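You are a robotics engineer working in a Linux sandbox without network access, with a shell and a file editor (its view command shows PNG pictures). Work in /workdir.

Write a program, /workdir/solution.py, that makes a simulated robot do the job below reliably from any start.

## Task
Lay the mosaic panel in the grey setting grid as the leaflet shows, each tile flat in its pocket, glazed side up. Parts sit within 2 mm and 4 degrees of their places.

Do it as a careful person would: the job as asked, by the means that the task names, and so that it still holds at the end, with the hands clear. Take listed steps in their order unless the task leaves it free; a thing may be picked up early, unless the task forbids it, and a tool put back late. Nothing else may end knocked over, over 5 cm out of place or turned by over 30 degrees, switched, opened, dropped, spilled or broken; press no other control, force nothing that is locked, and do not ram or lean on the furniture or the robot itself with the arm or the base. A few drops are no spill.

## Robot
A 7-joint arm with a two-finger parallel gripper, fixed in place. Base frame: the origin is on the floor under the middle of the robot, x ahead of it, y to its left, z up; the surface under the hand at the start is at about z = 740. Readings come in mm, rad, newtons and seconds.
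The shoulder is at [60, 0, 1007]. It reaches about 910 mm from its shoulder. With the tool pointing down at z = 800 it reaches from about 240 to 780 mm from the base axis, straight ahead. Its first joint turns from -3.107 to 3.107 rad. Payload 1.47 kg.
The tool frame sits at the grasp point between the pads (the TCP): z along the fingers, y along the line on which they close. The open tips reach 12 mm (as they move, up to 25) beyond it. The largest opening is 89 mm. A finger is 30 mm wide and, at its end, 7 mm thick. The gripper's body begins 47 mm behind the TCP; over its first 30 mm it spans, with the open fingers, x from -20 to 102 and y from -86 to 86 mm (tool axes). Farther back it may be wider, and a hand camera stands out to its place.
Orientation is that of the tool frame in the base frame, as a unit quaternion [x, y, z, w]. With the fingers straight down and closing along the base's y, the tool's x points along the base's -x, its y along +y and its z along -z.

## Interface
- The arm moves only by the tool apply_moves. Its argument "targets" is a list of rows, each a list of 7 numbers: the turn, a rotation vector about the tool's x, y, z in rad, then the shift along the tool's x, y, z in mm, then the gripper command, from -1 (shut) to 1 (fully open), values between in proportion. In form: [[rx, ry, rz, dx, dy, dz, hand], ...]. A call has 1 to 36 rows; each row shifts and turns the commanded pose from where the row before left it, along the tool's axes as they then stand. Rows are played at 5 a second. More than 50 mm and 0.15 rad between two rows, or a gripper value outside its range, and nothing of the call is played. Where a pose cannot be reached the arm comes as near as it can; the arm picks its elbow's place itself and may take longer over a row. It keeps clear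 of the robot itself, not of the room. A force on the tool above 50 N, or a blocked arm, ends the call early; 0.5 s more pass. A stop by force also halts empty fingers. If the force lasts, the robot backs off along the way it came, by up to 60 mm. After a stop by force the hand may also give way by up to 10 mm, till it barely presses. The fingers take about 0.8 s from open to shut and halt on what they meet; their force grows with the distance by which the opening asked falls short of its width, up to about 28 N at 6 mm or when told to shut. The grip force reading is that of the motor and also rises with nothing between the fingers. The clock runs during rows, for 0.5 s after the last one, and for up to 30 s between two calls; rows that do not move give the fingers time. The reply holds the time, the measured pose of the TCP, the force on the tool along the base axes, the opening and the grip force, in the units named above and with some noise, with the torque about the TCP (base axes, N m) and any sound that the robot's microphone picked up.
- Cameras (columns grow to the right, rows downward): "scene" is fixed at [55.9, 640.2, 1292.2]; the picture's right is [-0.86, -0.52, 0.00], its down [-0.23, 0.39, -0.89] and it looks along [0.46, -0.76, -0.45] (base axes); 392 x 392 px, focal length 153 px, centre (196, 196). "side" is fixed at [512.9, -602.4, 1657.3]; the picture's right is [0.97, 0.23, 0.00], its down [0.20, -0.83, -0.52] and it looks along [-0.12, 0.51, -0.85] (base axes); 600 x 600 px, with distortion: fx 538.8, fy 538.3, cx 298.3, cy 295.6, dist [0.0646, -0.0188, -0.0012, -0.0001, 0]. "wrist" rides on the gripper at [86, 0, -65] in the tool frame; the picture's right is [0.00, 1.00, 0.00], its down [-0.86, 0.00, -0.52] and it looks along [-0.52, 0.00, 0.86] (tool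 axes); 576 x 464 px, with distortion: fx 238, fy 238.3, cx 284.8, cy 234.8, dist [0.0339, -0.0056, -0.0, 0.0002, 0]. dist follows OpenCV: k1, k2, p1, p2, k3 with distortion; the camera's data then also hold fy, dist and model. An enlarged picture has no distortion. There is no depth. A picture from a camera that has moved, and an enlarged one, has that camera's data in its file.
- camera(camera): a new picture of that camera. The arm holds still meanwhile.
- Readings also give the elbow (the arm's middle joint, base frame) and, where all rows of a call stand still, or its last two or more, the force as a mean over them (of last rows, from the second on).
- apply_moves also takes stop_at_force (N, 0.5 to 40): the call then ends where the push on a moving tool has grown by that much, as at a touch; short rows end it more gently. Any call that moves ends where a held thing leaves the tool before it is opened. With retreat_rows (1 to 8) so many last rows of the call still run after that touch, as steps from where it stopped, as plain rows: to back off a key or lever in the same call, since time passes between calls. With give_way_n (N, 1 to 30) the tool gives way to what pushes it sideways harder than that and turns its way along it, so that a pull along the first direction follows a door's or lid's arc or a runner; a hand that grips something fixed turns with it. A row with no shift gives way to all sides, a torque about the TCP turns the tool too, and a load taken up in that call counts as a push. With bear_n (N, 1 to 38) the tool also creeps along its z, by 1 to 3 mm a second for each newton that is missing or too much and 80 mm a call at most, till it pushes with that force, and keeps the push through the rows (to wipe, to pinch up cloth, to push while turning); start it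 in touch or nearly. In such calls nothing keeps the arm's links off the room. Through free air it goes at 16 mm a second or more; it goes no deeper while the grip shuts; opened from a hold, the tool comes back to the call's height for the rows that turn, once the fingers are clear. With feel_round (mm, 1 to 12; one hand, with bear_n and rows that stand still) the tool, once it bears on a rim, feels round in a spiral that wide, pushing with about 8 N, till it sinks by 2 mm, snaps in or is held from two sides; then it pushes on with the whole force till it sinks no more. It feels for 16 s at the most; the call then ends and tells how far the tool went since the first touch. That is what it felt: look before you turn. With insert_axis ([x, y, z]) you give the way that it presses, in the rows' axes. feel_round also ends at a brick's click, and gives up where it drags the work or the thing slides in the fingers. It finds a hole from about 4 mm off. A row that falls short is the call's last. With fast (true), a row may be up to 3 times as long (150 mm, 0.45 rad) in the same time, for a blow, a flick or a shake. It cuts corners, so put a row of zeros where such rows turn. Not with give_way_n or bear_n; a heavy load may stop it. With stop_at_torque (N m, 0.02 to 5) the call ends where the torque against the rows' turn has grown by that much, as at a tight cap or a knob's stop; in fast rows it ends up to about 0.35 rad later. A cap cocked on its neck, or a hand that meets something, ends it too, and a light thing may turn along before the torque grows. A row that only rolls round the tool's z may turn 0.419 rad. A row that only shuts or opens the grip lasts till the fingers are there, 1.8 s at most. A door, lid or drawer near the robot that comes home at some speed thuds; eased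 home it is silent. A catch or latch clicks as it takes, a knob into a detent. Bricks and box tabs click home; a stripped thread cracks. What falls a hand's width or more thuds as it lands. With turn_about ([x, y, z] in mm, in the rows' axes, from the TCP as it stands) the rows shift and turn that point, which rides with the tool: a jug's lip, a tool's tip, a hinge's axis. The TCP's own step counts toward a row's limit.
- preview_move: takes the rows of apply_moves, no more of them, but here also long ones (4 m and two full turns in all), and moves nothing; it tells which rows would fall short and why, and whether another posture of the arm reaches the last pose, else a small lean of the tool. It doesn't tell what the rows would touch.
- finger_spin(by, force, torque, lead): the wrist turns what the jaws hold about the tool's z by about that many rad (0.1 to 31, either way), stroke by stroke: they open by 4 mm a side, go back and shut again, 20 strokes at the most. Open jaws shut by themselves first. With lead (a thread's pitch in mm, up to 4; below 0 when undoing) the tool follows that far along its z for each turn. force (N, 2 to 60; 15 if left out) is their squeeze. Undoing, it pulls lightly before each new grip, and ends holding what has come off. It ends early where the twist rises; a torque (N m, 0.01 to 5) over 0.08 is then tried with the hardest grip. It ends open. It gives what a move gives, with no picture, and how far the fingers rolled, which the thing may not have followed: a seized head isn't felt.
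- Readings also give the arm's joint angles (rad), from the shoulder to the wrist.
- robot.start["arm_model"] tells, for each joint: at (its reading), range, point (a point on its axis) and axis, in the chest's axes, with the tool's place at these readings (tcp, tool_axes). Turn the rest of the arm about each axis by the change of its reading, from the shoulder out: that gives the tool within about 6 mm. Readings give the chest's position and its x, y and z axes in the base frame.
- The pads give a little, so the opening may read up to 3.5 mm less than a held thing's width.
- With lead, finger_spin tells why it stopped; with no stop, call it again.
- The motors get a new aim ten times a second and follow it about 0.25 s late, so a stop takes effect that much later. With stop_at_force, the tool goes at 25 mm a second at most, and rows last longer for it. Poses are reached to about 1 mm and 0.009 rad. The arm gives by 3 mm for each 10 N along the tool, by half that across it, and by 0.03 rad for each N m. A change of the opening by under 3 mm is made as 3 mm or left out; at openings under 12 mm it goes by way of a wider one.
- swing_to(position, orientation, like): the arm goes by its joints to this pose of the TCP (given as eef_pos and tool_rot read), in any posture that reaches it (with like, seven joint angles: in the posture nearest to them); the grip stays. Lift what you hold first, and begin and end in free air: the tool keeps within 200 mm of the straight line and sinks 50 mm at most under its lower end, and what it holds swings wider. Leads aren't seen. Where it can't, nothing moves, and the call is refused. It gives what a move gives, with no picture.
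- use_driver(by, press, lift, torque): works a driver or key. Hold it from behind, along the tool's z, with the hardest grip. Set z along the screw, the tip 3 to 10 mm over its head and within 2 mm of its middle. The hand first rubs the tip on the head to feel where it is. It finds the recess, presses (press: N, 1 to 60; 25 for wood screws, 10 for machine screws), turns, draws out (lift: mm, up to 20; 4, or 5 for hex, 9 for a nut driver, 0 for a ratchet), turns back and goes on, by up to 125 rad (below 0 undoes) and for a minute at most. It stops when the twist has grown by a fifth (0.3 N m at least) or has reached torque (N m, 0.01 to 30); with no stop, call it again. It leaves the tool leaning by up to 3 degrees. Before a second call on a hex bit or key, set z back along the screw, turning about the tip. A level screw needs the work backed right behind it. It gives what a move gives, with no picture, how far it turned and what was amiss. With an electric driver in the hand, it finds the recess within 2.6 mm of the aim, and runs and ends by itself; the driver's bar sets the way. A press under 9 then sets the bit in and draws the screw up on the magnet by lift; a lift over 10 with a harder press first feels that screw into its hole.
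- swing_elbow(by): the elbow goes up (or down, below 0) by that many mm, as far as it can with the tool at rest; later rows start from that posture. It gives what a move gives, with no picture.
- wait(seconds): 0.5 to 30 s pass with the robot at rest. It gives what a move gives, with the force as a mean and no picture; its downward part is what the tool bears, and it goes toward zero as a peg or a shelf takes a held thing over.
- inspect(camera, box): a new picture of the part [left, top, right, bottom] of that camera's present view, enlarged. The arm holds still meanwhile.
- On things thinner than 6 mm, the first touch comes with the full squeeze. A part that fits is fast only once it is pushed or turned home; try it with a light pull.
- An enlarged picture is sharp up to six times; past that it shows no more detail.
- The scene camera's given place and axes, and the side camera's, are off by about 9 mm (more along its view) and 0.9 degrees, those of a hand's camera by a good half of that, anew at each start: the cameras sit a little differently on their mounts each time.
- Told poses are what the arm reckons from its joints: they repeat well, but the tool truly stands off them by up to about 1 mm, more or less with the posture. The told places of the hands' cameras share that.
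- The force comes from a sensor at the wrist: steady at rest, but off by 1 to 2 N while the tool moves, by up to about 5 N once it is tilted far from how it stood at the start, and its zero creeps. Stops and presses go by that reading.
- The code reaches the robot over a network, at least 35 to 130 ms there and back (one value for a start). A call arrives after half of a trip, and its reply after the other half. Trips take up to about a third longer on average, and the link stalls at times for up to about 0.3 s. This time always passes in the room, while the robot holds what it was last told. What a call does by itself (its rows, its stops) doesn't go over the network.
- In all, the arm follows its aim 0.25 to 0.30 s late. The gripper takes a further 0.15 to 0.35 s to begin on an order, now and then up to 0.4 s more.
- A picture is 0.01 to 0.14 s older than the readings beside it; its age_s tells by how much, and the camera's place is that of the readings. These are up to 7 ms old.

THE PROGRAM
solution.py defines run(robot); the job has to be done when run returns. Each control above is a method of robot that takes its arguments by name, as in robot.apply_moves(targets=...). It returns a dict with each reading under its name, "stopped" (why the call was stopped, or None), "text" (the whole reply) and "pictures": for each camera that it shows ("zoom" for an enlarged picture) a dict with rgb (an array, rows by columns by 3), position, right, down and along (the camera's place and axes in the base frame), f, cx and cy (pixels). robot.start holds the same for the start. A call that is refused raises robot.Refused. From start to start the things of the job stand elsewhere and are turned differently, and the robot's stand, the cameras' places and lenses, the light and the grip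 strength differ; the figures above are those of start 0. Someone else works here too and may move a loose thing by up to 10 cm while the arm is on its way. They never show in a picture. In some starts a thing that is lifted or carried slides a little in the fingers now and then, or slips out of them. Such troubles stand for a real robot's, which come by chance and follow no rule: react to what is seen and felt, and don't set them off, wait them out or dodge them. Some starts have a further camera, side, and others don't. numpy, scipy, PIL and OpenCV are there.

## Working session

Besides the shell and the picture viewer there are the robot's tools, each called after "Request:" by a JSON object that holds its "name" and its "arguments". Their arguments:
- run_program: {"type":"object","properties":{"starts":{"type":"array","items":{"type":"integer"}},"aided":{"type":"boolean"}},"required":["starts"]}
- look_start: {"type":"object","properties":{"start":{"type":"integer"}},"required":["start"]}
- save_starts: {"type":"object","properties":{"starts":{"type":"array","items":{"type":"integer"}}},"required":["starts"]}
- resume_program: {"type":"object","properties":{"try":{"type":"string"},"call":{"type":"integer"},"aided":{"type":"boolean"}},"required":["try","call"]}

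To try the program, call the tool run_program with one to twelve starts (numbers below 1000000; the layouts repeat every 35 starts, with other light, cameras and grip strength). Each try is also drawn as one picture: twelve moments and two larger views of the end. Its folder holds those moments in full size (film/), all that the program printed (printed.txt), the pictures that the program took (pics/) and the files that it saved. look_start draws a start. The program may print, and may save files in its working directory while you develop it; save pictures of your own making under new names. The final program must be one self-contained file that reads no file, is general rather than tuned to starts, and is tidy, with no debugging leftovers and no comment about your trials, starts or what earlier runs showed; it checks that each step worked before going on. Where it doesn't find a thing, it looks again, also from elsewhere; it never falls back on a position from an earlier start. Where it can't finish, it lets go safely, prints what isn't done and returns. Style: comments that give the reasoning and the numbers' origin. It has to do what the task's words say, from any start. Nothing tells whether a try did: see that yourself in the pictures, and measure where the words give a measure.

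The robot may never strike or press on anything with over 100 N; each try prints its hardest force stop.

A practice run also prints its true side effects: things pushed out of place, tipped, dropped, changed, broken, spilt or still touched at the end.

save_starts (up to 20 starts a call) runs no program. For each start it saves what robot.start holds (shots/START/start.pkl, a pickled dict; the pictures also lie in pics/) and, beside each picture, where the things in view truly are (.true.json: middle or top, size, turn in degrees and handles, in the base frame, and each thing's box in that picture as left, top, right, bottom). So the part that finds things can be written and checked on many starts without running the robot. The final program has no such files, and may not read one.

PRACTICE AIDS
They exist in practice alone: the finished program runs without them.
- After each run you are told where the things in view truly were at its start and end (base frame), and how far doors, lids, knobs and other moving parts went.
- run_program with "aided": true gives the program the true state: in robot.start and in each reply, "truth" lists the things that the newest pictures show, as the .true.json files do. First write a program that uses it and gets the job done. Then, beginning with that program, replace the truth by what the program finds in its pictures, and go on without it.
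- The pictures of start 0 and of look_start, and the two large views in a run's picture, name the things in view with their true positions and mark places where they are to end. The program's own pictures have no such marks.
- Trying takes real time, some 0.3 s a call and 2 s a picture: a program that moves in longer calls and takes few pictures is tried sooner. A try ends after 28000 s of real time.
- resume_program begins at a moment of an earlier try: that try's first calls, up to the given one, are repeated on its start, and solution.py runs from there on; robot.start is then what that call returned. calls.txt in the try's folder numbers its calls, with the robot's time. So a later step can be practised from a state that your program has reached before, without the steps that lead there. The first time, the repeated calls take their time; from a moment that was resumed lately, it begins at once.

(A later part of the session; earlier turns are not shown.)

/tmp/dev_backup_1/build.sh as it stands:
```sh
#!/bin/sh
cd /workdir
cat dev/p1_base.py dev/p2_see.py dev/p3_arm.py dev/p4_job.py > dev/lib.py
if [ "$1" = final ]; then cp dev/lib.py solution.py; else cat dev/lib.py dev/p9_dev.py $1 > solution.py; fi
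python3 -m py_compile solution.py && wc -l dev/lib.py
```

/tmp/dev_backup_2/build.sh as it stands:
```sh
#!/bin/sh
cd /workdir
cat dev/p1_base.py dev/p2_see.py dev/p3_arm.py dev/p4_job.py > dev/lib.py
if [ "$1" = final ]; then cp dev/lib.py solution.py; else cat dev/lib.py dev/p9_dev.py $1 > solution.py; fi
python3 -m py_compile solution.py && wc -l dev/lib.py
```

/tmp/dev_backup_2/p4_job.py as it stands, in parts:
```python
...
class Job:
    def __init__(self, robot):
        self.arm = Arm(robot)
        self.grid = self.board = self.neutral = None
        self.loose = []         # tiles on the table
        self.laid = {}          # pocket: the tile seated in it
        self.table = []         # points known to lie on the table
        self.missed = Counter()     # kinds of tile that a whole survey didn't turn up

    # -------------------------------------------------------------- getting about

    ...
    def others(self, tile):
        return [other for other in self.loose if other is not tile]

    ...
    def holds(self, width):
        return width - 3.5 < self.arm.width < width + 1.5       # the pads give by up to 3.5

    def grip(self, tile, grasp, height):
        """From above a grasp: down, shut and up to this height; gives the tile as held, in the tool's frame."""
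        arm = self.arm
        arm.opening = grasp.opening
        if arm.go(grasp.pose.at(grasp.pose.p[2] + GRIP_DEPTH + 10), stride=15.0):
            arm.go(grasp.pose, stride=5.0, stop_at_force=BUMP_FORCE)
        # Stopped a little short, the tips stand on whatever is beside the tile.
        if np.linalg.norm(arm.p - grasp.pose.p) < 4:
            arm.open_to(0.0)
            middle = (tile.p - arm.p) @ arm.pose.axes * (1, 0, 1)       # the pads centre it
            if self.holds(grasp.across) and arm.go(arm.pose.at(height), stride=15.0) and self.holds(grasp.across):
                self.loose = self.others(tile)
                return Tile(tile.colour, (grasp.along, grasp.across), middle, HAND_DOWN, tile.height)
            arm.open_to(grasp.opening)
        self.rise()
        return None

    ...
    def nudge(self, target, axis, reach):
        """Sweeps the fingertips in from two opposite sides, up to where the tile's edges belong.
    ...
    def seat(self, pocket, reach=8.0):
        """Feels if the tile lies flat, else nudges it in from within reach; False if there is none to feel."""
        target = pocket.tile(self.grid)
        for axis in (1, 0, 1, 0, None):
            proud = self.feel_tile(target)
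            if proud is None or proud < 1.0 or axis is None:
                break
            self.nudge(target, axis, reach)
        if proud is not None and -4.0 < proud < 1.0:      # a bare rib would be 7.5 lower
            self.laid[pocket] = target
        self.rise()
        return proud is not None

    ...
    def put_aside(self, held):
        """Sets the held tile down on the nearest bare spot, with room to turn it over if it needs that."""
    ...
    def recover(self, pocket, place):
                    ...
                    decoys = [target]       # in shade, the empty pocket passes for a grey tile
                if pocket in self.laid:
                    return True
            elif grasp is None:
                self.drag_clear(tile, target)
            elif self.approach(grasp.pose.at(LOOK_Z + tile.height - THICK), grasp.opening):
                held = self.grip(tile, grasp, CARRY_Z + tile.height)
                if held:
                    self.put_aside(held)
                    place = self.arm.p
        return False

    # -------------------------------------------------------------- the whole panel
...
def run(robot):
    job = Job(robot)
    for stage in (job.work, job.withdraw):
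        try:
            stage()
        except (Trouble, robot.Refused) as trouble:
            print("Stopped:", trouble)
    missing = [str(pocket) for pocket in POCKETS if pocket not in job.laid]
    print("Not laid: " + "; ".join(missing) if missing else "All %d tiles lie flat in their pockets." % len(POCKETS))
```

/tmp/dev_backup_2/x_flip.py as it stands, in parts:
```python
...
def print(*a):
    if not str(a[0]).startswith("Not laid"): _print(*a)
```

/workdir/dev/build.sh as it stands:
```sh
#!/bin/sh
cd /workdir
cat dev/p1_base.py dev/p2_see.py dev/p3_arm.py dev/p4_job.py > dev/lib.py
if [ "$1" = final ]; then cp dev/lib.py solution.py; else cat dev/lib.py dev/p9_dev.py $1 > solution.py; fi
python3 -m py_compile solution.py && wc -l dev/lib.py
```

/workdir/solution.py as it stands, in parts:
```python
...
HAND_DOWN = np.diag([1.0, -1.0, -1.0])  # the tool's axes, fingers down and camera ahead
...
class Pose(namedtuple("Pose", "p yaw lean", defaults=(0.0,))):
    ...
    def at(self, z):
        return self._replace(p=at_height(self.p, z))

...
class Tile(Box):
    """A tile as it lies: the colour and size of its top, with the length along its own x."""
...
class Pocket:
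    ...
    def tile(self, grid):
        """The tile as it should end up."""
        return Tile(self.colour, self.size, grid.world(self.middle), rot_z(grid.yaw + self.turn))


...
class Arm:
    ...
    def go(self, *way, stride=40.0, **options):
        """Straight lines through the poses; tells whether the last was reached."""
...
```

Request:
{"name": "run_program", "arguments": {"starts": [152,153,154,155,156,157,158,159,160,161,162,163], "aided": false}}

```text
start 152: the program ran to its end; ended at 697 s after 535 calls; force stops 0; side effects: none; picture: runs/023_start152/film.png
truly, at the start (base frame, mm): green border strip middle [563.0, -48.0, 746.0], turned -82.0 degrees; white half tile middle [525.0, -323.0, 746.0], turned 154.0 degrees; green border strip middle [291.0, 350.0, 746.0], turned 22.0 degrees; yellow half tile middle [386.0, -187.0, 746.0], turned 86.0 degrees; white square tile middle [485.0, 372.0, 746.0], turned -3.0 degrees; grey half tile middle [467.0, -149.0, 746.0], turned -77.0 degrees; blue half tile middle [357.0, 411.0, 746.0], turned 10.0 degrees; grey half tile middle [308.0, -78.0, 746.0], turned 52.0 degrees; blue square tile middle [692.0, -193.0, 746.0], turned -102.0 degrees; yellow square tile middle [458.0, -231.0, 746.0], turned 116.0 degrees; yellow square tile middle [269.0, 204.0, 746.0], turned -138.0 degrees; blue square tile middle [545.0, 244.0, 746.0], turned 124.0 degrees; grey half tile middle [719.0, 478.0, 746.0], turned 106.0 degrees; blue half tile middle [528.0, 454.0, 746.0], turned 61.0 degrees; grey half tile middle [593.0, 579.0, 746.0], turned 7.0 degrees; white square tile middle [413.0, -63.0, 746.0], turned -13.0 degrees
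truly, at the end (base frame, mm): green border strip middle [480.0, 72.0, 758.0], turned -90.0 degrees; white half tile middle [350.0, 150.0, 758.0], turned -91.0 degrees; green border strip middle [350.0, 228.0, 758.0], turned 90.0 degrees; yellow half tile middle [389.0, 33.0, 758.0], turned -180.0 degrees; white square tile middle [441.0, 228.0, 758.0], turned 0.0 degrees; grey half tile middle [441.0, 85.0, 758.0], turned -1.0 degrees; blue half tile middle [454.0, 124.0, 758.0], turned -90.0 degrees; grey half tile middle [454.0, 176.0, 758.0], turned 89.0 degrees; blue square tile middle [389.0, 254.0, 758.0], turned -90.0 degrees; yellow square tile middle [415.0, 124.0, 758.0], turned -180.0 degrees; yellow square tile middle [415.0, 176.0, 758.0], turned 180.0 degrees; blue square tile middle [441.0, 46.0, 758.0], turned 91.0 degrees; grey half tile middle [376.0, 124.0, 758.0], turned 90.0 degrees; blue half tile middle [376.0, 176.0, 758.0], turned 91.0 degrees; grey half tile middle [389.0, 215.0, 758.0], turned 0.0 degrees; white square tile middle [389.0, 72.0, 758.0], turned 0.0 degrees
All 20 tiles lie flat in their pockets.

start 153: the program ran to its end; ended at 719 s after 535 calls; force stops 0; side effects: none; picture: runs/023_start153/film.png
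truly, at the start (base frame, mm): green border strip middle [724.0, -160.0, 746.0], turned -11.0 degrees; white half tile middle [300.0, 59.0, 746.0], turned -97.0 degrees; green border strip middle [514.0, 438.0, 746.0], turned -152.0 degrees; yellow half tile middle [296.0, -28.0, 746.0], turned -76.0 degrees; white square tile middle [301.0, 369.0, 746.0], turned 122.0 degrees; grey half tile middle [445.0, -215.0, 746.0], turned 132.0 degrees; blue half tile middle [545.0, 256.0, 746.0], turned -34.0 degrees; grey half tile middle [299.0, 178.0, 746.0], turned -89.0 degrees; blue square tile middle [457.0, -63.0, 746.0], turned -21.0 degrees; yellow square tile middle [624.0, -164.0, 746.0], turned 4.0 degrees; yellow square tile middle [459.0, 536.0, 746.0], turned 59.0 degrees; blue square tile middle [598.0, 562.0, 746.0], turned -166.0 degrees; grey half tile middle [422.0, 618.0, 746.0], turned -17.0 degrees; blue half tile middle [623.0, 405.0, 746.0], turned 178.0 degrees; grey half tile middle [307.0, 503.0, 746.0], turned -158.0 degrees; white square tile middle [360.0, -259.0, 746.0], turned 7.0 degrees
truly, at the end (base frame, mm): green border strip middle [350.0, 228.0, 758.0], turned 90.0 degrees; white half tile middle [350.0, 150.0, 758.0], turned -90.0 degrees; green border strip middle [350.0, 72.0, 758.0], turned 90.0 degrees; yellow half tile middle [389.0, 33.0, 758.0], turned 0.0 degrees; white square tile middle [441.0, 228.0, 758.0], turned 90.0 degrees; grey half tile middle [441.0, 85.0, 758.0], turned 180.0 degrees; blue half tile middle [454.0, 124.0, 758.0], turned -90.0 degrees; grey half tile middle [454.0, 175.0, 758.0], turned -90.0 degrees; blue square tile middle [441.0, 46.0, 758.0], turned 0.0 degrees; yellow square tile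 middle [415.0, 176.0, 758.0], turned 90.0 degrees; yellow square tile middle [416.0, 124.0, 758.0], turned 0.0 degrees; blue square tile middle [389.0, 254.0, 758.0], turned 180.0 degrees; grey half tile middle [376.0, 124.0, 758.0], turned -90.0 degrees; blue half tile middle [376.0, 176.0, 758.0], turned 90.0 degrees; grey half tile middle [389.0, 215.0, 758.0], turned -180.0 degrees; white square tile middle [390.0, 72.0, 758.0], turned 90.0 degrees
All 20 tiles lie flat in their pockets.

start 154: the program ran to its end; ended at 743 s after 520 calls; force stops 0; side effects: none; picture: runs/023_start154/film.png
truly, at the start (base frame, mm): green border strip middle [392.0, -486.0, 746.0], turned 74.0 degrees; white half tile middle [754.0, -397.0, 746.0], turned -111.0 degrees; green border strip middle [466.0, 91.0, 746.0], turned -147.0 degrees; yellow half tile middle [344.0, -192.0, 746.0], turned 172.0 degrees; white square tile middle [679.0, 365.0, 746.0], turned -28.0 degrees; grey half tile middle [530.0, -573.0, 746.0], turned 110.0 degrees; blue half tile middle [321.0, 18.0, 746.0], turned 42.0 degrees; grey half tile middle [479.0, -379.0, 746.0], turned -169.0 degrees; blue square tile middle [480.0, -285.0, 746.0], turned 9.0 degrees; yellow square tile middle [522.0, -452.0, 746.0], turned 168.0 degrees; yellow square tile middle [408.0, 282.0, 746.0], turned 15.0 degrees; blue square tile middle [613.0, 114.0, 746.0], turned -145.0 degrees; grey half tile middle [333.0, 80.0, 746.0], turned -22.0 degrees; blue half tile middle [625.0, -45.0, 746.0], turned 100.0 degrees; grey half tile middle [414.0, 169.0, 746.0], turned -15.0 degrees; white square tile middle [317.0, -452.0, 746.0], turned -139.0 degrees
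truly, at the end (base frame, mm): green border strip middle [530.0, -22.0, 758.0], turned 90.0 degrees; white half tile middle [400.0, -100.0, 758.0], turned -90.0 degrees; green border strip middle [400.0, -22.0, 758.0], turned -90.0 degrees; yellow half tile middle [491.0, 17.0, 758.0], turned -180.0 degrees; white square tile middle [439.0, -178.0, 758.0], turned -90.0 degrees; grey half tile middle [426.0, -126.0, 758.0], turned 91.0 degrees; blue half tile middle [426.0, -74.0, 758.0], turned 90.0 degrees; grey half tile middle [491.0, -165.0, 758.0], turned 180.0 degrees; blue square tile middle [491.0, -204.0, 758.0], turned 0.0 degrees; yellow square tile middle [465.0, -74.0, 758.0], turned 180.0 degrees; yellow square tile middle [465.0, -126.0, 758.0], turned 0.0 degrees; blue square tile middle [439.0, 4.0, 758.0], turned 179.0 degrees; grey half tile middle [504.0, -74.0, 758.0], turned -90.0 degrees; blue half tile middle [504.0, -126.0, 758.0], turned 91.0 degrees; grey half tile middle [439.0, -35.0, 758.0], turned -1.0 degrees; white square tile middle [491.0, -22.0, 758.0], turned -90.0 degrees
All 20 tiles lie flat in their pockets.

start 155: the program ran to its end; ended at 635 s after 468 calls; force stops 0; side effects: none; picture: runs/023_start155/film.png
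truly, at the start (base frame, mm): green border strip middle [650.0, -318.0, 746.0], turned -122.0 degrees; white half tile middle [324.0, -312.0, 746.0], turned 29.0 degrees; green border strip middle [558.0, 180.0, 746.0], turned -83.0 degrees; yellow half tile middle [249.0, -305.0, 746.0], turned -152.0 degrees; white square tile middle [321.0, 146.0, 746.0], turned 128.0 degrees; grey half tile middle [406.0, -361.0, 746.0], turned 49.0 degrees; blue half tile middle [499.0, 369.0, 746.0], turned -164.0 degrees; grey half tile middle [562.0, -89.0, 746.0], turned 71.0 degrees; blue square tile middle [265.0, -57.0, 746.0], turned 171.0 degrees; yellow square tile middle [264.0, -177.0, 746.0], turned 53.0 degrees; yellow square tile middle [573.0, 60.0, 746.0], turned -160.0 degrees; blue square tile middle [556.0, 278.0, 746.0], turned 97.0 degrees; grey half tile middle [445.0, 150.0, 746.0], turned -21.0 degrees; blue half tile middle [395.0, 306.0, 746.0], turned -176.0 degrees; grey half tile middle [335.0, 238.0, 746.0], turned -40.0 degrees; white square tile middle [700.0, -438.0, 746.0], turned -118.0 degrees
truly, at the end (base frame, mm): green border strip middle [350.0, 28.0, 758.0], turned -90.0 degrees; white half tile middle [350.0, -50.0, 758.0], turned 90.0 degrees; green border strip middle [480.0, -128.0, 758.0], turned -90.0 degrees; yellow half tile middle [441.0, 67.0, 758.0], turned 180.0 degrees; white square tile middle [441.0, 28.0, 758.0], turned 90.0 degrees; grey half tile middle [376.0, -76.0, 758.0], turned 90.0 degrees; blue half tile middle [376.0, -24.0, 758.0], turned 91.0 degrees; grey half tile middle [441.0, -115.0, 758.0], turned 0.0 degrees; blue square tile middle [441.0, -154.0, 758.0], turned 180.0 degrees; yellow square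 tile middle [415.0, -24.0, 758.0], turned 90.0 degrees; yellow square tile middle [415.0, -76.0, 758.0], turned -180.0 degrees; blue square tile middle [389.0, 54.0, 758.0], turned 90.0 degrees; grey half tile middle [454.0, -24.0, 758.0], turned -90.0 degrees; blue half tile middle [454.0, -76.0, 758.0], turned 90.0 degrees; grey half tile middle [389.0, 15.0, 758.0], turned 0.0 degrees; white square tile middle [389.0, -128.0, 758.0], turned -90.0 degrees
All 20 tiles lie flat in their pockets.

start 156: the program ran to its end; ended at 762 s after 554 calls; force stops 0; side effects: none; picture: runs/023_start156/film.png
truly, at the start (base frame, mm): green border strip middle [474.0, -214.0, 746.0], turned 6.0 degrees; white half tile middle [514.0, -409.0, 746.0], turned 96.0 degrees; green border strip middle [704.0, 213.0, 746.0], turned -89.0 degrees; yellow half tile middle [475.0, -288.0, 746.0], turned -38.0 degrees; white square tile middle [523.0, 173.0, 746.0], turned -35.0 degrees; grey half tile middle [452.0, -367.0, 746.0], turned -99.0 degrees; blue half tile middle [442.0, 192.0, 746.0], turned 12.0 degrees; grey half tile middle [580.0, -222.0, 746.0], turned 3.0 degrees; blue square tile middle [555.0, -334.0, 746.0], turned -109.0 degrees; yellow square tile middle [841.0, -360.0, 746.0], turned -156.0 degrees; yellow square tile middle [632.0, 370.0, 746.0], turned 139.0 degrees; blue square tile middle [766.0, 432.0, 746.0], turned 86.0 degrees; grey half tile middle [816.0, 340.0, 746.0], turned 107.0 degrees; blue half tile middle [717.0, 72.0, 746.0], turned 73.0 degrees; grey half tile middle [435.0, 94.0, 746.0], turned 126.0 degrees; white square tile middle [597.0, -483.0, 746.0], turned -72.0 degrees
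truly, at the end (base frame, mm): green border strip middle [500.0, -128.0, 758.0], turned 90.0 degrees; white half tile middle [500.0, -50.0, 758.0], turned 89.0 degrees; green border strip middle [630.0, -128.0, 758.0], turned -90.0 degrees; yellow half tile middle [591.0, 67.0, 758.0], turned 0.0 degrees; white square tile middle [591.0, 28.0, 758.0], turned -90.0 degrees; grey half tile middle [539.0, 15.0, 758.0], turned 0.0 degrees; blue half tile middle [526.0, -24.0, 758.0], turned -90.0 degrees; grey half tile middle [591.0, -115.0, 758.0], turned 1.0 degrees; blue square tile middle [591.0, -154.0, 758.0], turned -90.0 degrees; yellow square tile middle [565.0, -76.0, 758.0], turned -180.0 degrees; yellow square tile middle [565.0, -25.0, 758.0], turned 90.0 degrees; blue square tile middle [539.0, 54.0, 758.0], turned 90.0 degrees; grey half tile middle [526.0, -76.0, 758.0], turned 90.0 degrees; blue half tile middle [604.0, -76.0, 758.0], turned 90.0 degrees; grey half tile middle [604.0, -24.0, 758.0], turned 90.0 degrees; white square tile middle [539.0, -129.0, 758.0], turned -90.0 degrees
All 20 tiles lie flat in their pockets.

start 157: the program ran to its end; ended at 658 s after 480 calls; force stops 0; side effects: none; picture: runs/023_start157/film.png
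truly, at the start (base frame, mm): green border strip middle [541.0, -84.0, 746.0], turned 97.0 degrees; white half tile middle [540.0, -318.0, 746.0], turned -127.0 degrees; green border strip middle [480.0, 251.0, 746.0], turned -57.0 degrees; yellow half tile middle [702.0, -257.0, 746.0], turned 177.0 degrees; white square tile middle [598.0, 301.0, 746.0], turned 94.0 degrees; grey half tile middle [448.0, -220.0, 746.0], turned 140.0 degrees; blue half tile middle [360.0, 359.0, 746.0], turned -38.0 degrees; grey half tile middle [275.0, 23.0, 746.0], turned 104.0 degrees; blue square tile middle [291.0, -199.0, 746.0], turned 73.0 degrees; yellow square tile middle [374.0, -158.0, 746.0], turned -157.0 degrees; yellow square tile middle [408.0, 432.0, 746.0], turned 94.0 degrees; blue square tile middle [346.0, 272.0, 746.0], turned 3.0 degrees; grey half tile middle [312.0, 478.0, 746.0], turned -143.0 degrees; blue half tile middle [562.0, 83.0, 746.0], turned 174.0 degrees; grey half tile middle [281.0, 283.0, 746.0], turned -79.0 degrees; white square tile middle [420.0, -307.0, 746.0], turned -132.0 degrees
truly, at the end (base frame, mm): green border strip middle [481.0, 128.0, 758.0], turned 90.0 degrees; white half tile middle [350.0, 50.0, 758.0], turned -89.0 degrees; green border strip middle [480.0, -28.0, 758.0], turned -90.0 degrees; yellow half tile middle [389.0, -67.0, 758.0], turned -180.0 degrees; white square tile middle [441.0, 128.0, 758.0], turned 90.0 degrees; grey half tile middle [376.0, 24.0, 758.0], turned 91.0 degrees; blue half tile middle [376.0, 76.0, 758.0], turned -90.0 degrees; grey half tile middle [454.0, 76.0, 758.0], turned 90.0 degrees; blue square tile middle [441.0, -54.0, 758.0], turned 90.0 degrees; yellow square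 tile middle [415.0, 76.0, 758.0], turned -90.0 degrees; yellow square tile middle [415.0, 23.0, 758.0], turned 90.0 degrees; blue square tile middle [390.0, 154.0, 758.0], turned 0.0 degrees; grey half tile middle [389.0, 115.0, 758.0], turned -179.0 degrees; blue half tile middle [454.0, 23.0, 758.0], turned 90.0 degrees; grey half tile middle [441.0, -15.0, 758.0], turned -179.0 degrees; white square tile middle [389.0, -28.0, 758.0], turned -90.0 degrees
All 20 tiles lie flat in their pockets.

start 158: the program ran to its end; ended at 606 s after 457 calls; force stops 0; side effects: none; picture: runs/023_start158/film.png
truly, at the start (base frame, mm): green border strip middle [764.0, 303.0, 746.0], turned 174.0 degrees; white half tile middle [384.0, 145.0, 746.0], turned 12.0 degrees; green border strip middle [345.0, 627.0, 746.0], turned -129.0 degrees; yellow half tile middle [315.0, 205.0, 746.0], turned -128.0 degrees; white square tile middle [183.0, 516.0, 746.0], turned 118.0 degrees; grey half tile middle [548.0, 194.0, 746.0], turned -156.0 degrees; blue half tile middle [281.0, 516.0, 746.0], turned 64.0 degrees; grey half tile middle [495.0, 43.0, 746.0], turned 3.0 degrees; blue square tile middle [655.0, 184.0, 746.0], turned -156.0 degrees; yellow square tile middle [703.0, 22.0, 746.0], turned -132.0 degrees; yellow square tile middle [75.0, 523.0, 746.0], turned 49.0 degrees; blue square tile middle [258.0, 653.0, 746.0], turned -165.0 degrees; grey half tile middle [169.0, 673.0, 746.0], turned -144.0 degrees; blue half tile middle [242.0, 299.0, 746.0], turned 13.0 degrees; grey half tile middle [261.0, 432.0, 746.0], turned 15.0 degrees; white square tile middle [564.0, 93.0, 746.0], turned 93.0 degrees
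truly, at the end (base frame, mm): green border strip middle [409.0, 228.0, 758.0], turned 135.0 degrees; white half tile middle [354.0, 283.0, 758.0], turned -46.0 degrees; green border strip middle [501.0, 320.0, 758.0], turned 135.0 degrees; yellow half tile middle [464.0, 228.0, 758.0], turned -134.0 degrees; white square tile middle [363.0, 403.0, 758.0], turned 135.0 degrees; grey half tile middle [464.0, 301.0, 758.0], turned -135.0 degrees; blue half tile middle [354.0, 320.0, 758.0], turned 136.0 degrees; grey half tile middle [390.0, 283.0, 758.0], turned -44.0 degrees; blue square tile middle [491.0, 274.0, 758.0], turned -135.0 degrees; yellow square tile middle [381.0, 347.0, 758.0], turned -45.0 degrees; yellow square tile middle [418.0, 311.0, 758.0], turned 45.0 degrees; blue square tile middle [308.0, 384.0, 758.0], turned 135.0 degrees; grey half tile middle [335.0, 356.0, 758.0], turned -135.0 degrees; blue half tile middle [445.0, 339.0, 758.0], turned -45.0 degrees; grey half tile middle [409.0, 375.0, 758.0], turned -46.0 degrees; white square tile middle [437.0, 255.0, 758.0], turned 135.0 degrees
All 20 tiles lie flat in their pockets.

start 159: the program ran to its end; ended at 685 s after 504 calls; force stops 0; side effects: none; picture: runs/023_start159/film.png
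truly, at the start (base frame, mm): green border strip middle [742.0, -153.0, 746.0], turned 89.0 degrees; white half tile middle [405.0, 16.0, 746.0], turned 134.0 degrees; green border strip middle [709.0, 188.0, 746.0], turned 139.0 degrees; yellow half tile middle [672.0, -229.0, 746.0], turned -72.0 degrees; white square tile middle [483.0, 233.0, 746.0], turned 107.0 degrees; grey half tile middle [457.0, -263.0, 746.0], turned -49.0 degrees; blue half tile middle [664.0, 511.0, 746.0], turned -171.0 degrees; grey half tile middle [622.0, -352.0, 746.0], turned 101.0 degrees; blue square tile middle [484.0, -166.0, 746.0], turned 90.0 degrees; yellow square tile middle [623.0, -458.0, 746.0], turned 121.0 degrees; yellow square tile middle [586.0, 242.0, 746.0], turned -11.0 degrees; blue square tile middle [437.0, 132.0, 746.0], turned 114.0 degrees; grey half tile middle [794.0, 380.0, 746.0], turned -96.0 degrees; blue half tile middle [539.0, 334.0, 746.0], turned -88.0 degrees; grey half tile middle [480.0, 307.0, 746.0], turned 33.0 degrees; white square tile middle [738.0, 12.0, 746.0], turned -161.0 degrees
truly, at the end (base frame, mm): green border strip middle [501.0, 128.0, 758.0], turned 90.0 degrees; white half tile middle [630.0, 50.0, 758.0], turned 89.0 degrees; green border strip middle [630.0, -28.0, 758.0], turned 90.0 degrees; yellow half tile middle [591.0, 166.0, 758.0], turned 0.0 degrees; white square tile middle [591.0, 128.0, 758.0], turned 90.0 degrees; grey half tile middle [604.0, 75.0, 758.0], turned -90.0 degrees; blue half tile middle [526.0, 76.0, 758.0], turned 90.0 degrees; grey half tile middle [539.0, 115.0, 758.0], turned 179.0 degrees; blue square tile middle [591.0, -54.0, 758.0], turned 89.0 degrees; yellow square tile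 middle [565.0, 24.0, 758.0], turned -180.0 degrees; yellow square tile middle [566.0, 76.0, 758.0], turned 0.0 degrees; blue square tile middle [539.0, 153.0, 758.0], turned 90.0 degrees; grey half tile middle [526.0, 24.0, 758.0], turned -90.0 degrees; blue half tile middle [604.0, 23.0, 758.0], turned -90.0 degrees; grey half tile middle [591.0, -15.0, 758.0], turned 0.0 degrees; white square tile middle [539.0, -28.0, 758.0], turned -180.0 degrees
All 20 tiles lie flat in their pockets.

start 160: the program ran to its end; ended at 675 s after 518 calls; force stops 0; side effects: none; picture: runs/023_start160/film.png
truly, at the start (base frame, mm): green border strip middle [648.0, -285.0, 746.0], turned -117.0 degrees; white half tile middle [298.0, -383.0, 746.0], turned -71.0 degrees; green border strip middle [689.0, 374.0, 746.0], turned -66.0 degrees; yellow half tile middle [443.0, -245.0, 746.0], turned 99.0 degrees; white square tile middle [337.0, 318.0, 746.0], turned -117.0 degrees; grey half tile middle [622.0, -429.0, 746.0], turned 29.0 degrees; blue half tile middle [348.0, 187.0, 746.0], turned 141.0 degrees; grey half tile middle [347.0, -228.0, 746.0], turned -35.0 degrees; blue square tile middle [454.0, -357.0, 746.0], turned 76.0 degrees; yellow square tile middle [548.0, -224.0, 746.0], turned 8.0 degrees; yellow square tile middle [564.0, 154.0, 746.0], turned -122.0 degrees; blue square tile middle [338.0, 50.0, 746.0], turned -174.0 degrees; grey half tile middle [571.0, 246.0, 746.0], turned -34.0 degrees; blue half tile middle [450.0, 409.0, 746.0], turned -109.0 degrees; grey half tile middle [429.0, 214.0, 746.0], turned -81.0 degrees; white square tile middle [315.0, -62.0, 746.0], turned 179.0 degrees
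truly, at the end (base frame, mm): green border strip middle [530.0, -128.0, 758.0], turned -90.0 degrees; white half tile middle [400.0, -50.0, 758.0], turned -90.0 degrees; green border strip middle [400.0, -128.0, 758.0], turned -90.0 degrees; yellow half tile middle [491.0, 67.0, 758.0], turned 180.0 degrees; white square tile middle [439.0, -128.0, 758.0], turned 180.0 degrees; grey half tile middle [426.0, -76.0, 758.0], turned 90.0 degrees; blue half tile middle [504.0, -76.0, 758.0], turned 90.0 degrees; grey half tile middle [491.0, -115.0, 758.0], turned 0.0 degrees; blue square tile middle [439.0, 54.0, 758.0], turned 90.0 degrees; yellow square tile middle [465.0, -24.0, 758.0], turned 0.0 degrees; yellow square tile middle [465.0, -76.0, 758.0], turned -179.0 degrees; blue square tile middle [491.0, -154.0, 758.0], turned 180.0 degrees; grey half tile middle [439.0, 15.0, 758.0], turned 0.0 degrees; blue half tile middle [426.0, -25.0, 758.0], turned -90.0 degrees; grey half tile middle [504.0, -24.0, 758.0], turned -90.0 degrees; white square tile middle [491.0, 28.0, 758.0], turned -180.0 degrees
All 20 tiles lie flat in their pockets.

start 161: the program ran to its end; ended at 685 s after 513 calls; force stops 0; side effects: none; picture: runs/023_start161/film.png
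truly, at the start (base frame, mm): green border strip middle [589.0, 125.0, 746.0], turned -118.0 degrees; white half tile middle [803.0, 202.0, 746.0], turned 17.0 degrees; green border strip middle [371.0, 530.0, 746.0], turned -44.0 degrees; yellow half tile middle [511.0, 64.0, 746.0], turned -160.0 degrees; white square tile middle [239.0, 782.0, 746.0], turned -163.0 degrees; grey half tile middle [761.0, 299.0, 746.0], turned 129.0 degrees; blue half tile middle [93.0, 454.0, 746.0], turned 143.0 degrees; grey half tile middle [272.0, 247.0, 746.0], turned -163.0 degrees; blue square tile middle [550.0, 207.0, 746.0], turned -7.0 degrees; yellow square tile middle [709.0, 52.0, 746.0], turned -161.0 degrees; yellow square tile middle [251.0, 622.0, 746.0], turned 131.0 degrees; blue square tile middle [286.0, 536.0, 746.0], turned 46.0 degrees; grey half tile middle [148.0, 610.0, 746.0], turned -126.0 degrees; blue half tile middle [199.0, 325.0, 746.0], turned 74.0 degrees; grey half tile middle [139.0, 379.0, 746.0], turned 97.0 degrees; white square tile middle [480.0, 132.0, 746.0], turned -166.0 degrees
truly, at the end (base frame, mm): green border strip middle [299.0, 338.0, 758.0], turned -45.0 degrees; white half tile middle [353.0, 283.0, 758.0], turned -45.0 degrees; green border strip middle [500.0, 320.0, 758.0], turned -45.0 degrees; yellow half tile middle [335.0, 430.0, 758.0], turned -135.0 degrees; white square tile middle [436.0, 256.0, 758.0], turned 135.0 degrees; grey half tile middle [390.0, 283.0, 758.0], turned 134.0 degrees; blue half tile middle [353.0, 320.0, 758.0], turned 135.0 degrees; grey half tile middle [409.0, 375.0, 758.0], turned 135.0 degrees; blue square tile middle [491.0, 273.0, 758.0], turned 45.0 degrees; yellow square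 tile middle [381.0, 347.0, 758.0], turned -135.0 degrees; yellow square tile middle [418.0, 310.0, 758.0], turned 135.0 degrees; blue square tile middle [308.0, 384.0, 758.0], turned 45.0 degrees; grey half tile middle [335.0, 357.0, 758.0], turned -135.0 degrees; blue half tile middle [445.0, 338.0, 758.0], turned 135.0 degrees; grey half tile middle [464.0, 301.0, 758.0], turned 45.0 degrees; white square tile middle [363.0, 403.0, 758.0], turned -135.0 degrees
All 20 tiles lie flat in their pockets.

start 162: the program ran to its end; ended at 706 s after 508 calls; force stops 0; side effects: none; picture: runs/023_start162/film.png
truly, at the start (base frame, mm): green border strip middle [561.0, 353.0, 746.0], turned 108.0 degrees; white half tile middle [639.0, 125.0, 746.0], turned -177.0 degrees; green border strip middle [404.0, 541.0, 746.0], turned -63.0 degrees; yellow half tile middle [663.0, 277.0, 746.0], turned 136.0 degrees; white square tile middle [129.0, 679.0, 746.0], turned -90.0 degrees; grey half tile middle [798.0, 189.0, 746.0], turned 119.0 degrees; blue half tile middle [326.0, 206.0, 746.0], turned -22.0 degrees; grey half tile middle [399.0, 141.0, 746.0], turned 122.0 degrees; blue square tile middle [447.0, 64.0, 746.0], turned 55.0 degrees; yellow square tile middle [525.0, 27.0, 746.0], turned 149.0 degrees; yellow square tile middle [314.0, 771.0, 746.0], turned 89.0 degrees; blue square tile middle [180.0, 354.0, 746.0], turned -84.0 degrees; grey half tile middle [212.0, 427.0, 746.0], turned -46.0 degrees; blue half tile middle [172.0, 482.0, 746.0], turned 4.0 degrees; grey half tile middle [243.0, 714.0, 746.0], turned 7.0 degrees; white square tile middle [760.0, 36.0, 746.0], turned -108.0 degrees
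truly, at the end (base frame, mm): green border strip middle [298.0, 338.0, 758.0], turned 135.0 degrees; white half tile middle [354.0, 282.0, 758.0], turned 135.0 degrees; green border strip middle [501.0, 320.0, 758.0], turned -45.0 degrees; yellow half tile middle [464.0, 228.0, 758.0], turned -135.0 degrees; white square tile middle [362.0, 402.0, 758.0], turned -135.0 degrees; grey half tile middle [390.0, 283.0, 758.0], turned 135.0 degrees; blue half tile middle [445.0, 338.0, 758.0], turned -45.0 degrees; grey half tile middle [464.0, 301.0, 758.0], turned -134.0 degrees; blue square tile middle [491.0, 273.0, 758.0], turned 45.0 degrees; yellow square tile middle [381.0, 347.0, 758.0], turned -135.0 degrees; yellow square tile middle [418.0, 310.0, 758.0], turned 45.0 degrees; blue square tile middle [307.0, 384.0, 758.0], turned -134.0 degrees; grey half tile middle [409.0, 375.0, 758.0], turned -45.0 degrees; blue half tile middle [353.0, 319.0, 758.0], turned -45.0 degrees; grey half tile middle [336.0, 357.0, 758.0], turned 45.0 degrees; white square tile middle [436.0, 256.0, 758.0], turned -45.0 degrees
All 20 tiles lie flat in their pockets.

start 163: the program ran to its end; ended at 757 s after 553 calls; force stops 0; side effects: none; picture: runs/023_start163/film.png
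truly, at the start (base frame, mm): green border strip middle [448.0, -301.0, 746.0], turned 82.0 degrees; white half tile middle [619.0, -302.0, 746.0], turned -167.0 degrees; green border strip middle [548.0, 95.0, 746.0], turned 165.0 degrees; yellow half tile middle [608.0, -518.0, 746.0], turned -117.0 degrees; white square tile middle [448.0, 265.0, 746.0], turned -82.0 degrees; grey half tile middle [373.0, -415.0, 746.0], turned 161.0 degrees; blue half tile middle [655.0, 147.0, 746.0], turned -86.0 degrees; grey half tile middle [344.0, -6.0, 746.0], turned -12.0 degrees; blue square tile middle [579.0, -428.0, 746.0], turned -175.0 degrees; yellow square tile middle [622.0, -209.0, 746.0], turned -65.0 degrees; yellow square tile middle [449.0, 422.0, 746.0], turned -151.0 degrees; blue square tile middle [427.0, 186.0, 746.0], turned 25.0 degrees; grey half tile middle [365.0, 226.0, 746.0], turned -86.0 degrees; blue half tile middle [823.0, 121.0, 746.0], turned 30.0 degrees; grey half tile middle [516.0, 318.0, 746.0], turned 113.0 degrees; white square tile middle [361.0, -550.0, 746.0], turned -3.0 degrees
truly, at the end (base frame, mm): green border strip middle [530.0, -22.0, 758.0], turned 90.0 degrees; white half tile middle [400.0, -100.0, 758.0], turned -90.0 degrees; green border strip middle [530.0, -178.0, 758.0], turned 90.0 degrees; yellow half tile middle [439.0, -218.0, 758.0], turned 0.0 degrees; white square tile middle [491.0, -22.0, 758.0], turned -90.0 degrees; grey half tile middle [491.0, -165.0, 758.0], turned 180.0 degrees; blue half tile middle [504.0, -126.0, 758.0], turned -90.0 degrees; grey half tile middle [504.0, -74.0, 758.0], turned -91.0 degrees; blue square tile middle [491.0, -204.0, 758.0], turned -180.0 degrees;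 yellow square tile middle [465.0, -74.0, 758.0], turned -90.0 degrees; yellow square tile middle [465.0, -126.0, 758.0], turned 180.0 degrees; blue square tile middle [439.0, 4.0, 758.0], turned 0.0 degrees; grey half tile middle [439.0, -35.0, 758.0], turned 180.0 degrees; blue half tile middle [426.0, -74.0, 758.0], turned 90.0 degrees; grey half tile middle [426.0, -126.0, 758.0], turned 89.0 degrees; white square tile middle [439.0, -178.0, 758.0], turned 0.0 degrees
All 20 tiles lie flat in their pockets.
```

```bash
cd /workdir; ls runs/023_start152; ls runs/023_start152/pics | tail -5; head -20 runs/023_start152/calls.txt; grep -il "left" runs/023_*/calls.txt; python3 - <<'E'
from PIL import Image, ImageDraw
import glob
ims=[]
for s in range(152,164):
    f=sorted(glob.glob(f'runs/023_start{s}/pics/*zoom*.png')+glob.glob(f'runs/023_start{s}/pics/*zoom*.jpg'))
    im=Image.open(f[-1]).convert('RGB'); im.thumbnail((420,420)); ImageDraw.Draw(im).text((4,4),str(s),fill=(255,0,0)); ims.append(im)
    print(s,f[-1],im.size)
W=Image.new('RGB',(420*4,420*3))
for i,im in enumerate(ims): W.paste(im,(420*(i%4),420*(i//4)))
W.save('dev/end023.png')
E
```

```text
calls.txt
film
film.png
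pics
printed.txt
solution.py
499_zoom.png
510_zoom.json
510_zoom.png
513_zoom.json
513_zoom.png
1 1.0 s apply_moves
2 4.6 s swing_to
3 4.6 s camera
4 7.2 s swing_to
5 7.2 s camera
6 7.6 s preview_move
7 9.8 s apply_moves
8 9.8 s camera
9 11.7 s preview_move
10 13.5 s apply_moves
11 13.6 s inspect
12 13.6 s preview_move
13 16.8 s apply_moves
14 16.9 s inspect
15 16.9 s preview_move
16 17.9 s apply_moves
17 18.0 s inspect
18 18.0 s preview_move
19 23.6 s apply_moves
20 23.7 s inspect
152 runs/023_start152/pics/513_zoom.png (420, 336)
153 runs/023_start153/pics/524_zoom.png (420, 336)
154 runs/023_start154/pics/548_zoom.png (420, 336)
155 runs/023_start155/pics/514_zoom.png (420, 336)
156 runs/023_start156/pics/548_zoom.png (420, 336)
157 runs/023_start157/pics/527_zoom.png (420, 336)
158 runs/023_start158/pics/490_zoom.png (420, 336)
159 runs/023_start159/pics/551_zoom.png (420, 336)
160 runs/023_start160/pics/532_zoom.png (420, 336)
161 runs/023_start161/pics/548_zoom.png (420, 336)
162 runs/023_start162/pics/555_zoom.png (420, 336)
163 runs/023_start163/pics/540_zoom.png (420, 336)
```

View /workdir/dev/end023.png

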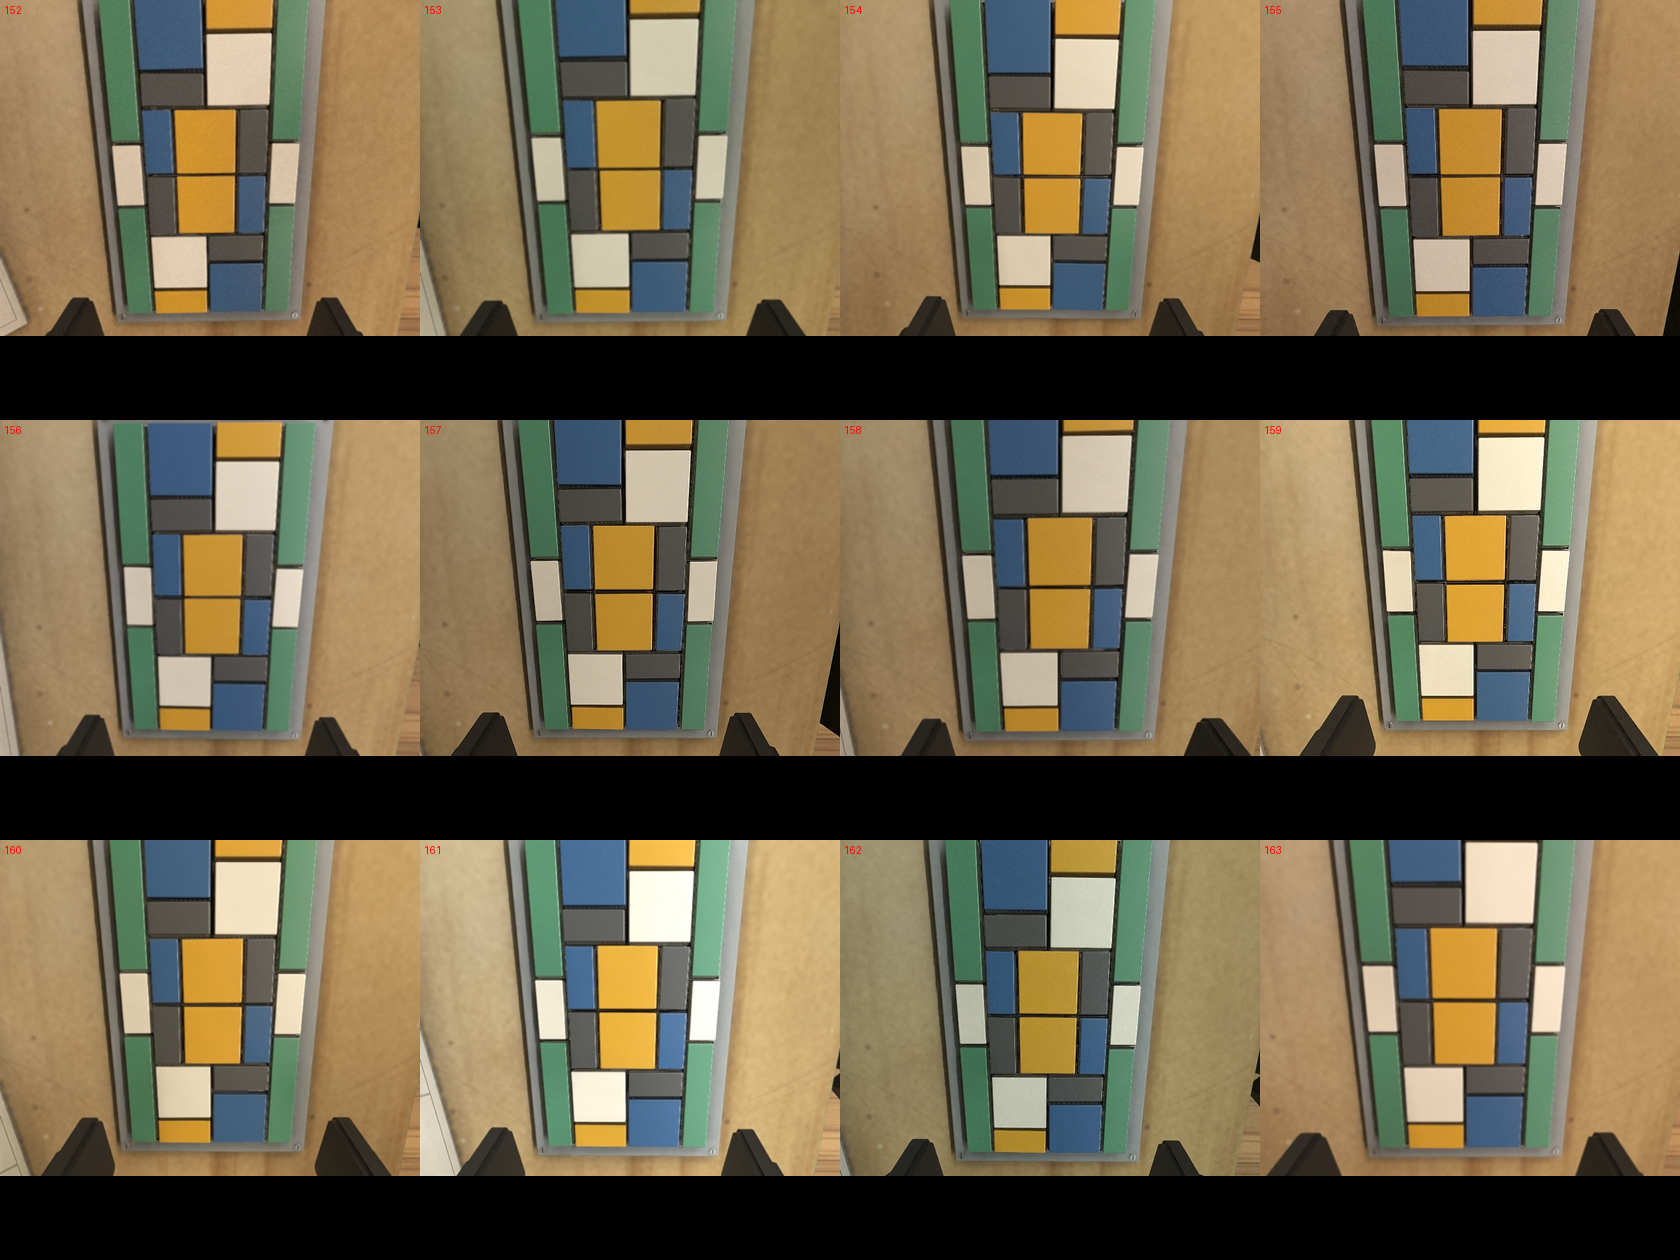

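```bash
cd /workdir; ls start0/pics; ls pics | head; ls runs/023_start152/pics | head -20; awk '{print $4}' runs/023_start152/calls.txt | sort | uniq -c
```

```text
000_scene.json
000_scene.png
000_side.json
000_side.png
000_wrist.json
000_wrist.png
000_scene.json
000_scene.png
000_side.json
000_side.png
000_wrist.json
000_wrist.png
003_wrist.json
003_wrist.png
006_wrist.json
006_wrist.png
009_wrist.json
009_wrist.png
013_zoom.json
013_zoom.png
016_zoom.json
016_zoom.png
019_zoom.json
019_zoom.png
023_zoom.json
023_zoom.png
    398 apply_moves
     30 camera
     28 inspect
     70 preview_move
      7 swing_elbow
      2 swing_to
```

```bash
cd /workdir; cp -r dev /tmp/dev_backup_3; cp solution.py /tmp/solution_023.py; python3 - <<'E'
p='dev/p4_job.py'
s=open(p).read()
def rep(a,b):
    global s
    assert s.count(a)==1,a
    s=s.replace(a,b)
rep("""        self.missed = Counter()     # kinds of tile that a whole survey didn't turn up
""","""        self.missed = Counter()     # kinds of tile that a whole survey didn't turn up
        self.slips = self.nudges = 0    # reported at the end, as either may chip a glaze
""")
rep("""            if self.holds(grasp.across) and arm.go(arm.pose.at(height), stride=15.0) and self.holds(grasp.across):
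                self.loose = self.others(tile)
                return Tile(tile.colour, (grasp.along, grasp.across), middle, HAND_DOWN, tile.height)
""","""            if self.holds(grasp.across):
                if arm.go(arm.pose.at(height), stride=15.0) and self.holds(grasp.across):
                    self.loose = self.others(tile)
                    return Tile(tile.colour, (grasp.along, grasp.across), middle, HAND_DOWN, tile.height)
                self.slips += 1
""")
rep("""                    self.put_aside(held)
                if pocket not in self.laid and not self.recover""","""                    self.put_aside(held)
                else:
                    self.slips += 1
                if pocket not in self.laid and not self.recover""")
rep("""            self.nudge(target, axis, reach)
""","""            self.nudge(target, axis, reach)
            self.nudges += 1
""")
rep("""    missing = [str(pocket)""","""    if job.slips or job.nudges:
        print("Slips from the fingers: %d.  Nudges off a rib: %d." % (job.slips, job.nudges))
    missing = [str(pocket)""")
open(p,'w').write(s)
E
dev/build.sh final; diff /tmp/solution_023.py solution.py; awk 'length>120' solution.py | wc -l; md5sum solution.py
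```

```text
1630 dev/lib.py
1003a1004
>         self.slips = self.nudges = 0    # reported at the end, as either may chip a glaze
1276,1278c1277,1281
<             if self.holds(grasp.across) and arm.go(arm.pose.at(height), stride=15.0) and self.holds(grasp.across):
<                 self.loose = self.others(tile)
<                 return Tile(tile.colour, (grasp.along, grasp.across), middle, HAND_DOWN, tile.height)
---
>             if self.holds(grasp.across):
>                 if arm.go(arm.pose.at(height), stride=15.0) and self.holds(grasp.across):
>                     self.loose = self.others(tile)
>                     return Tile(tile.colour, (grasp.along, grasp.across), middle, HAND_DOWN, tile.height)
>                 self.slips += 1
1400a1404
>             self.nudges += 1
1549a1554,1555
>                 else:
>                     self.slips += 1
1620a1627,1628
>     if job.slips or job.nudges:
>         print("Slips from the fingers: %d.  Nudges off a rib: %d." % (job.slips, job.nudges))
0
a89c94de0f4157bedca543c85f9ca984  solution.py
```

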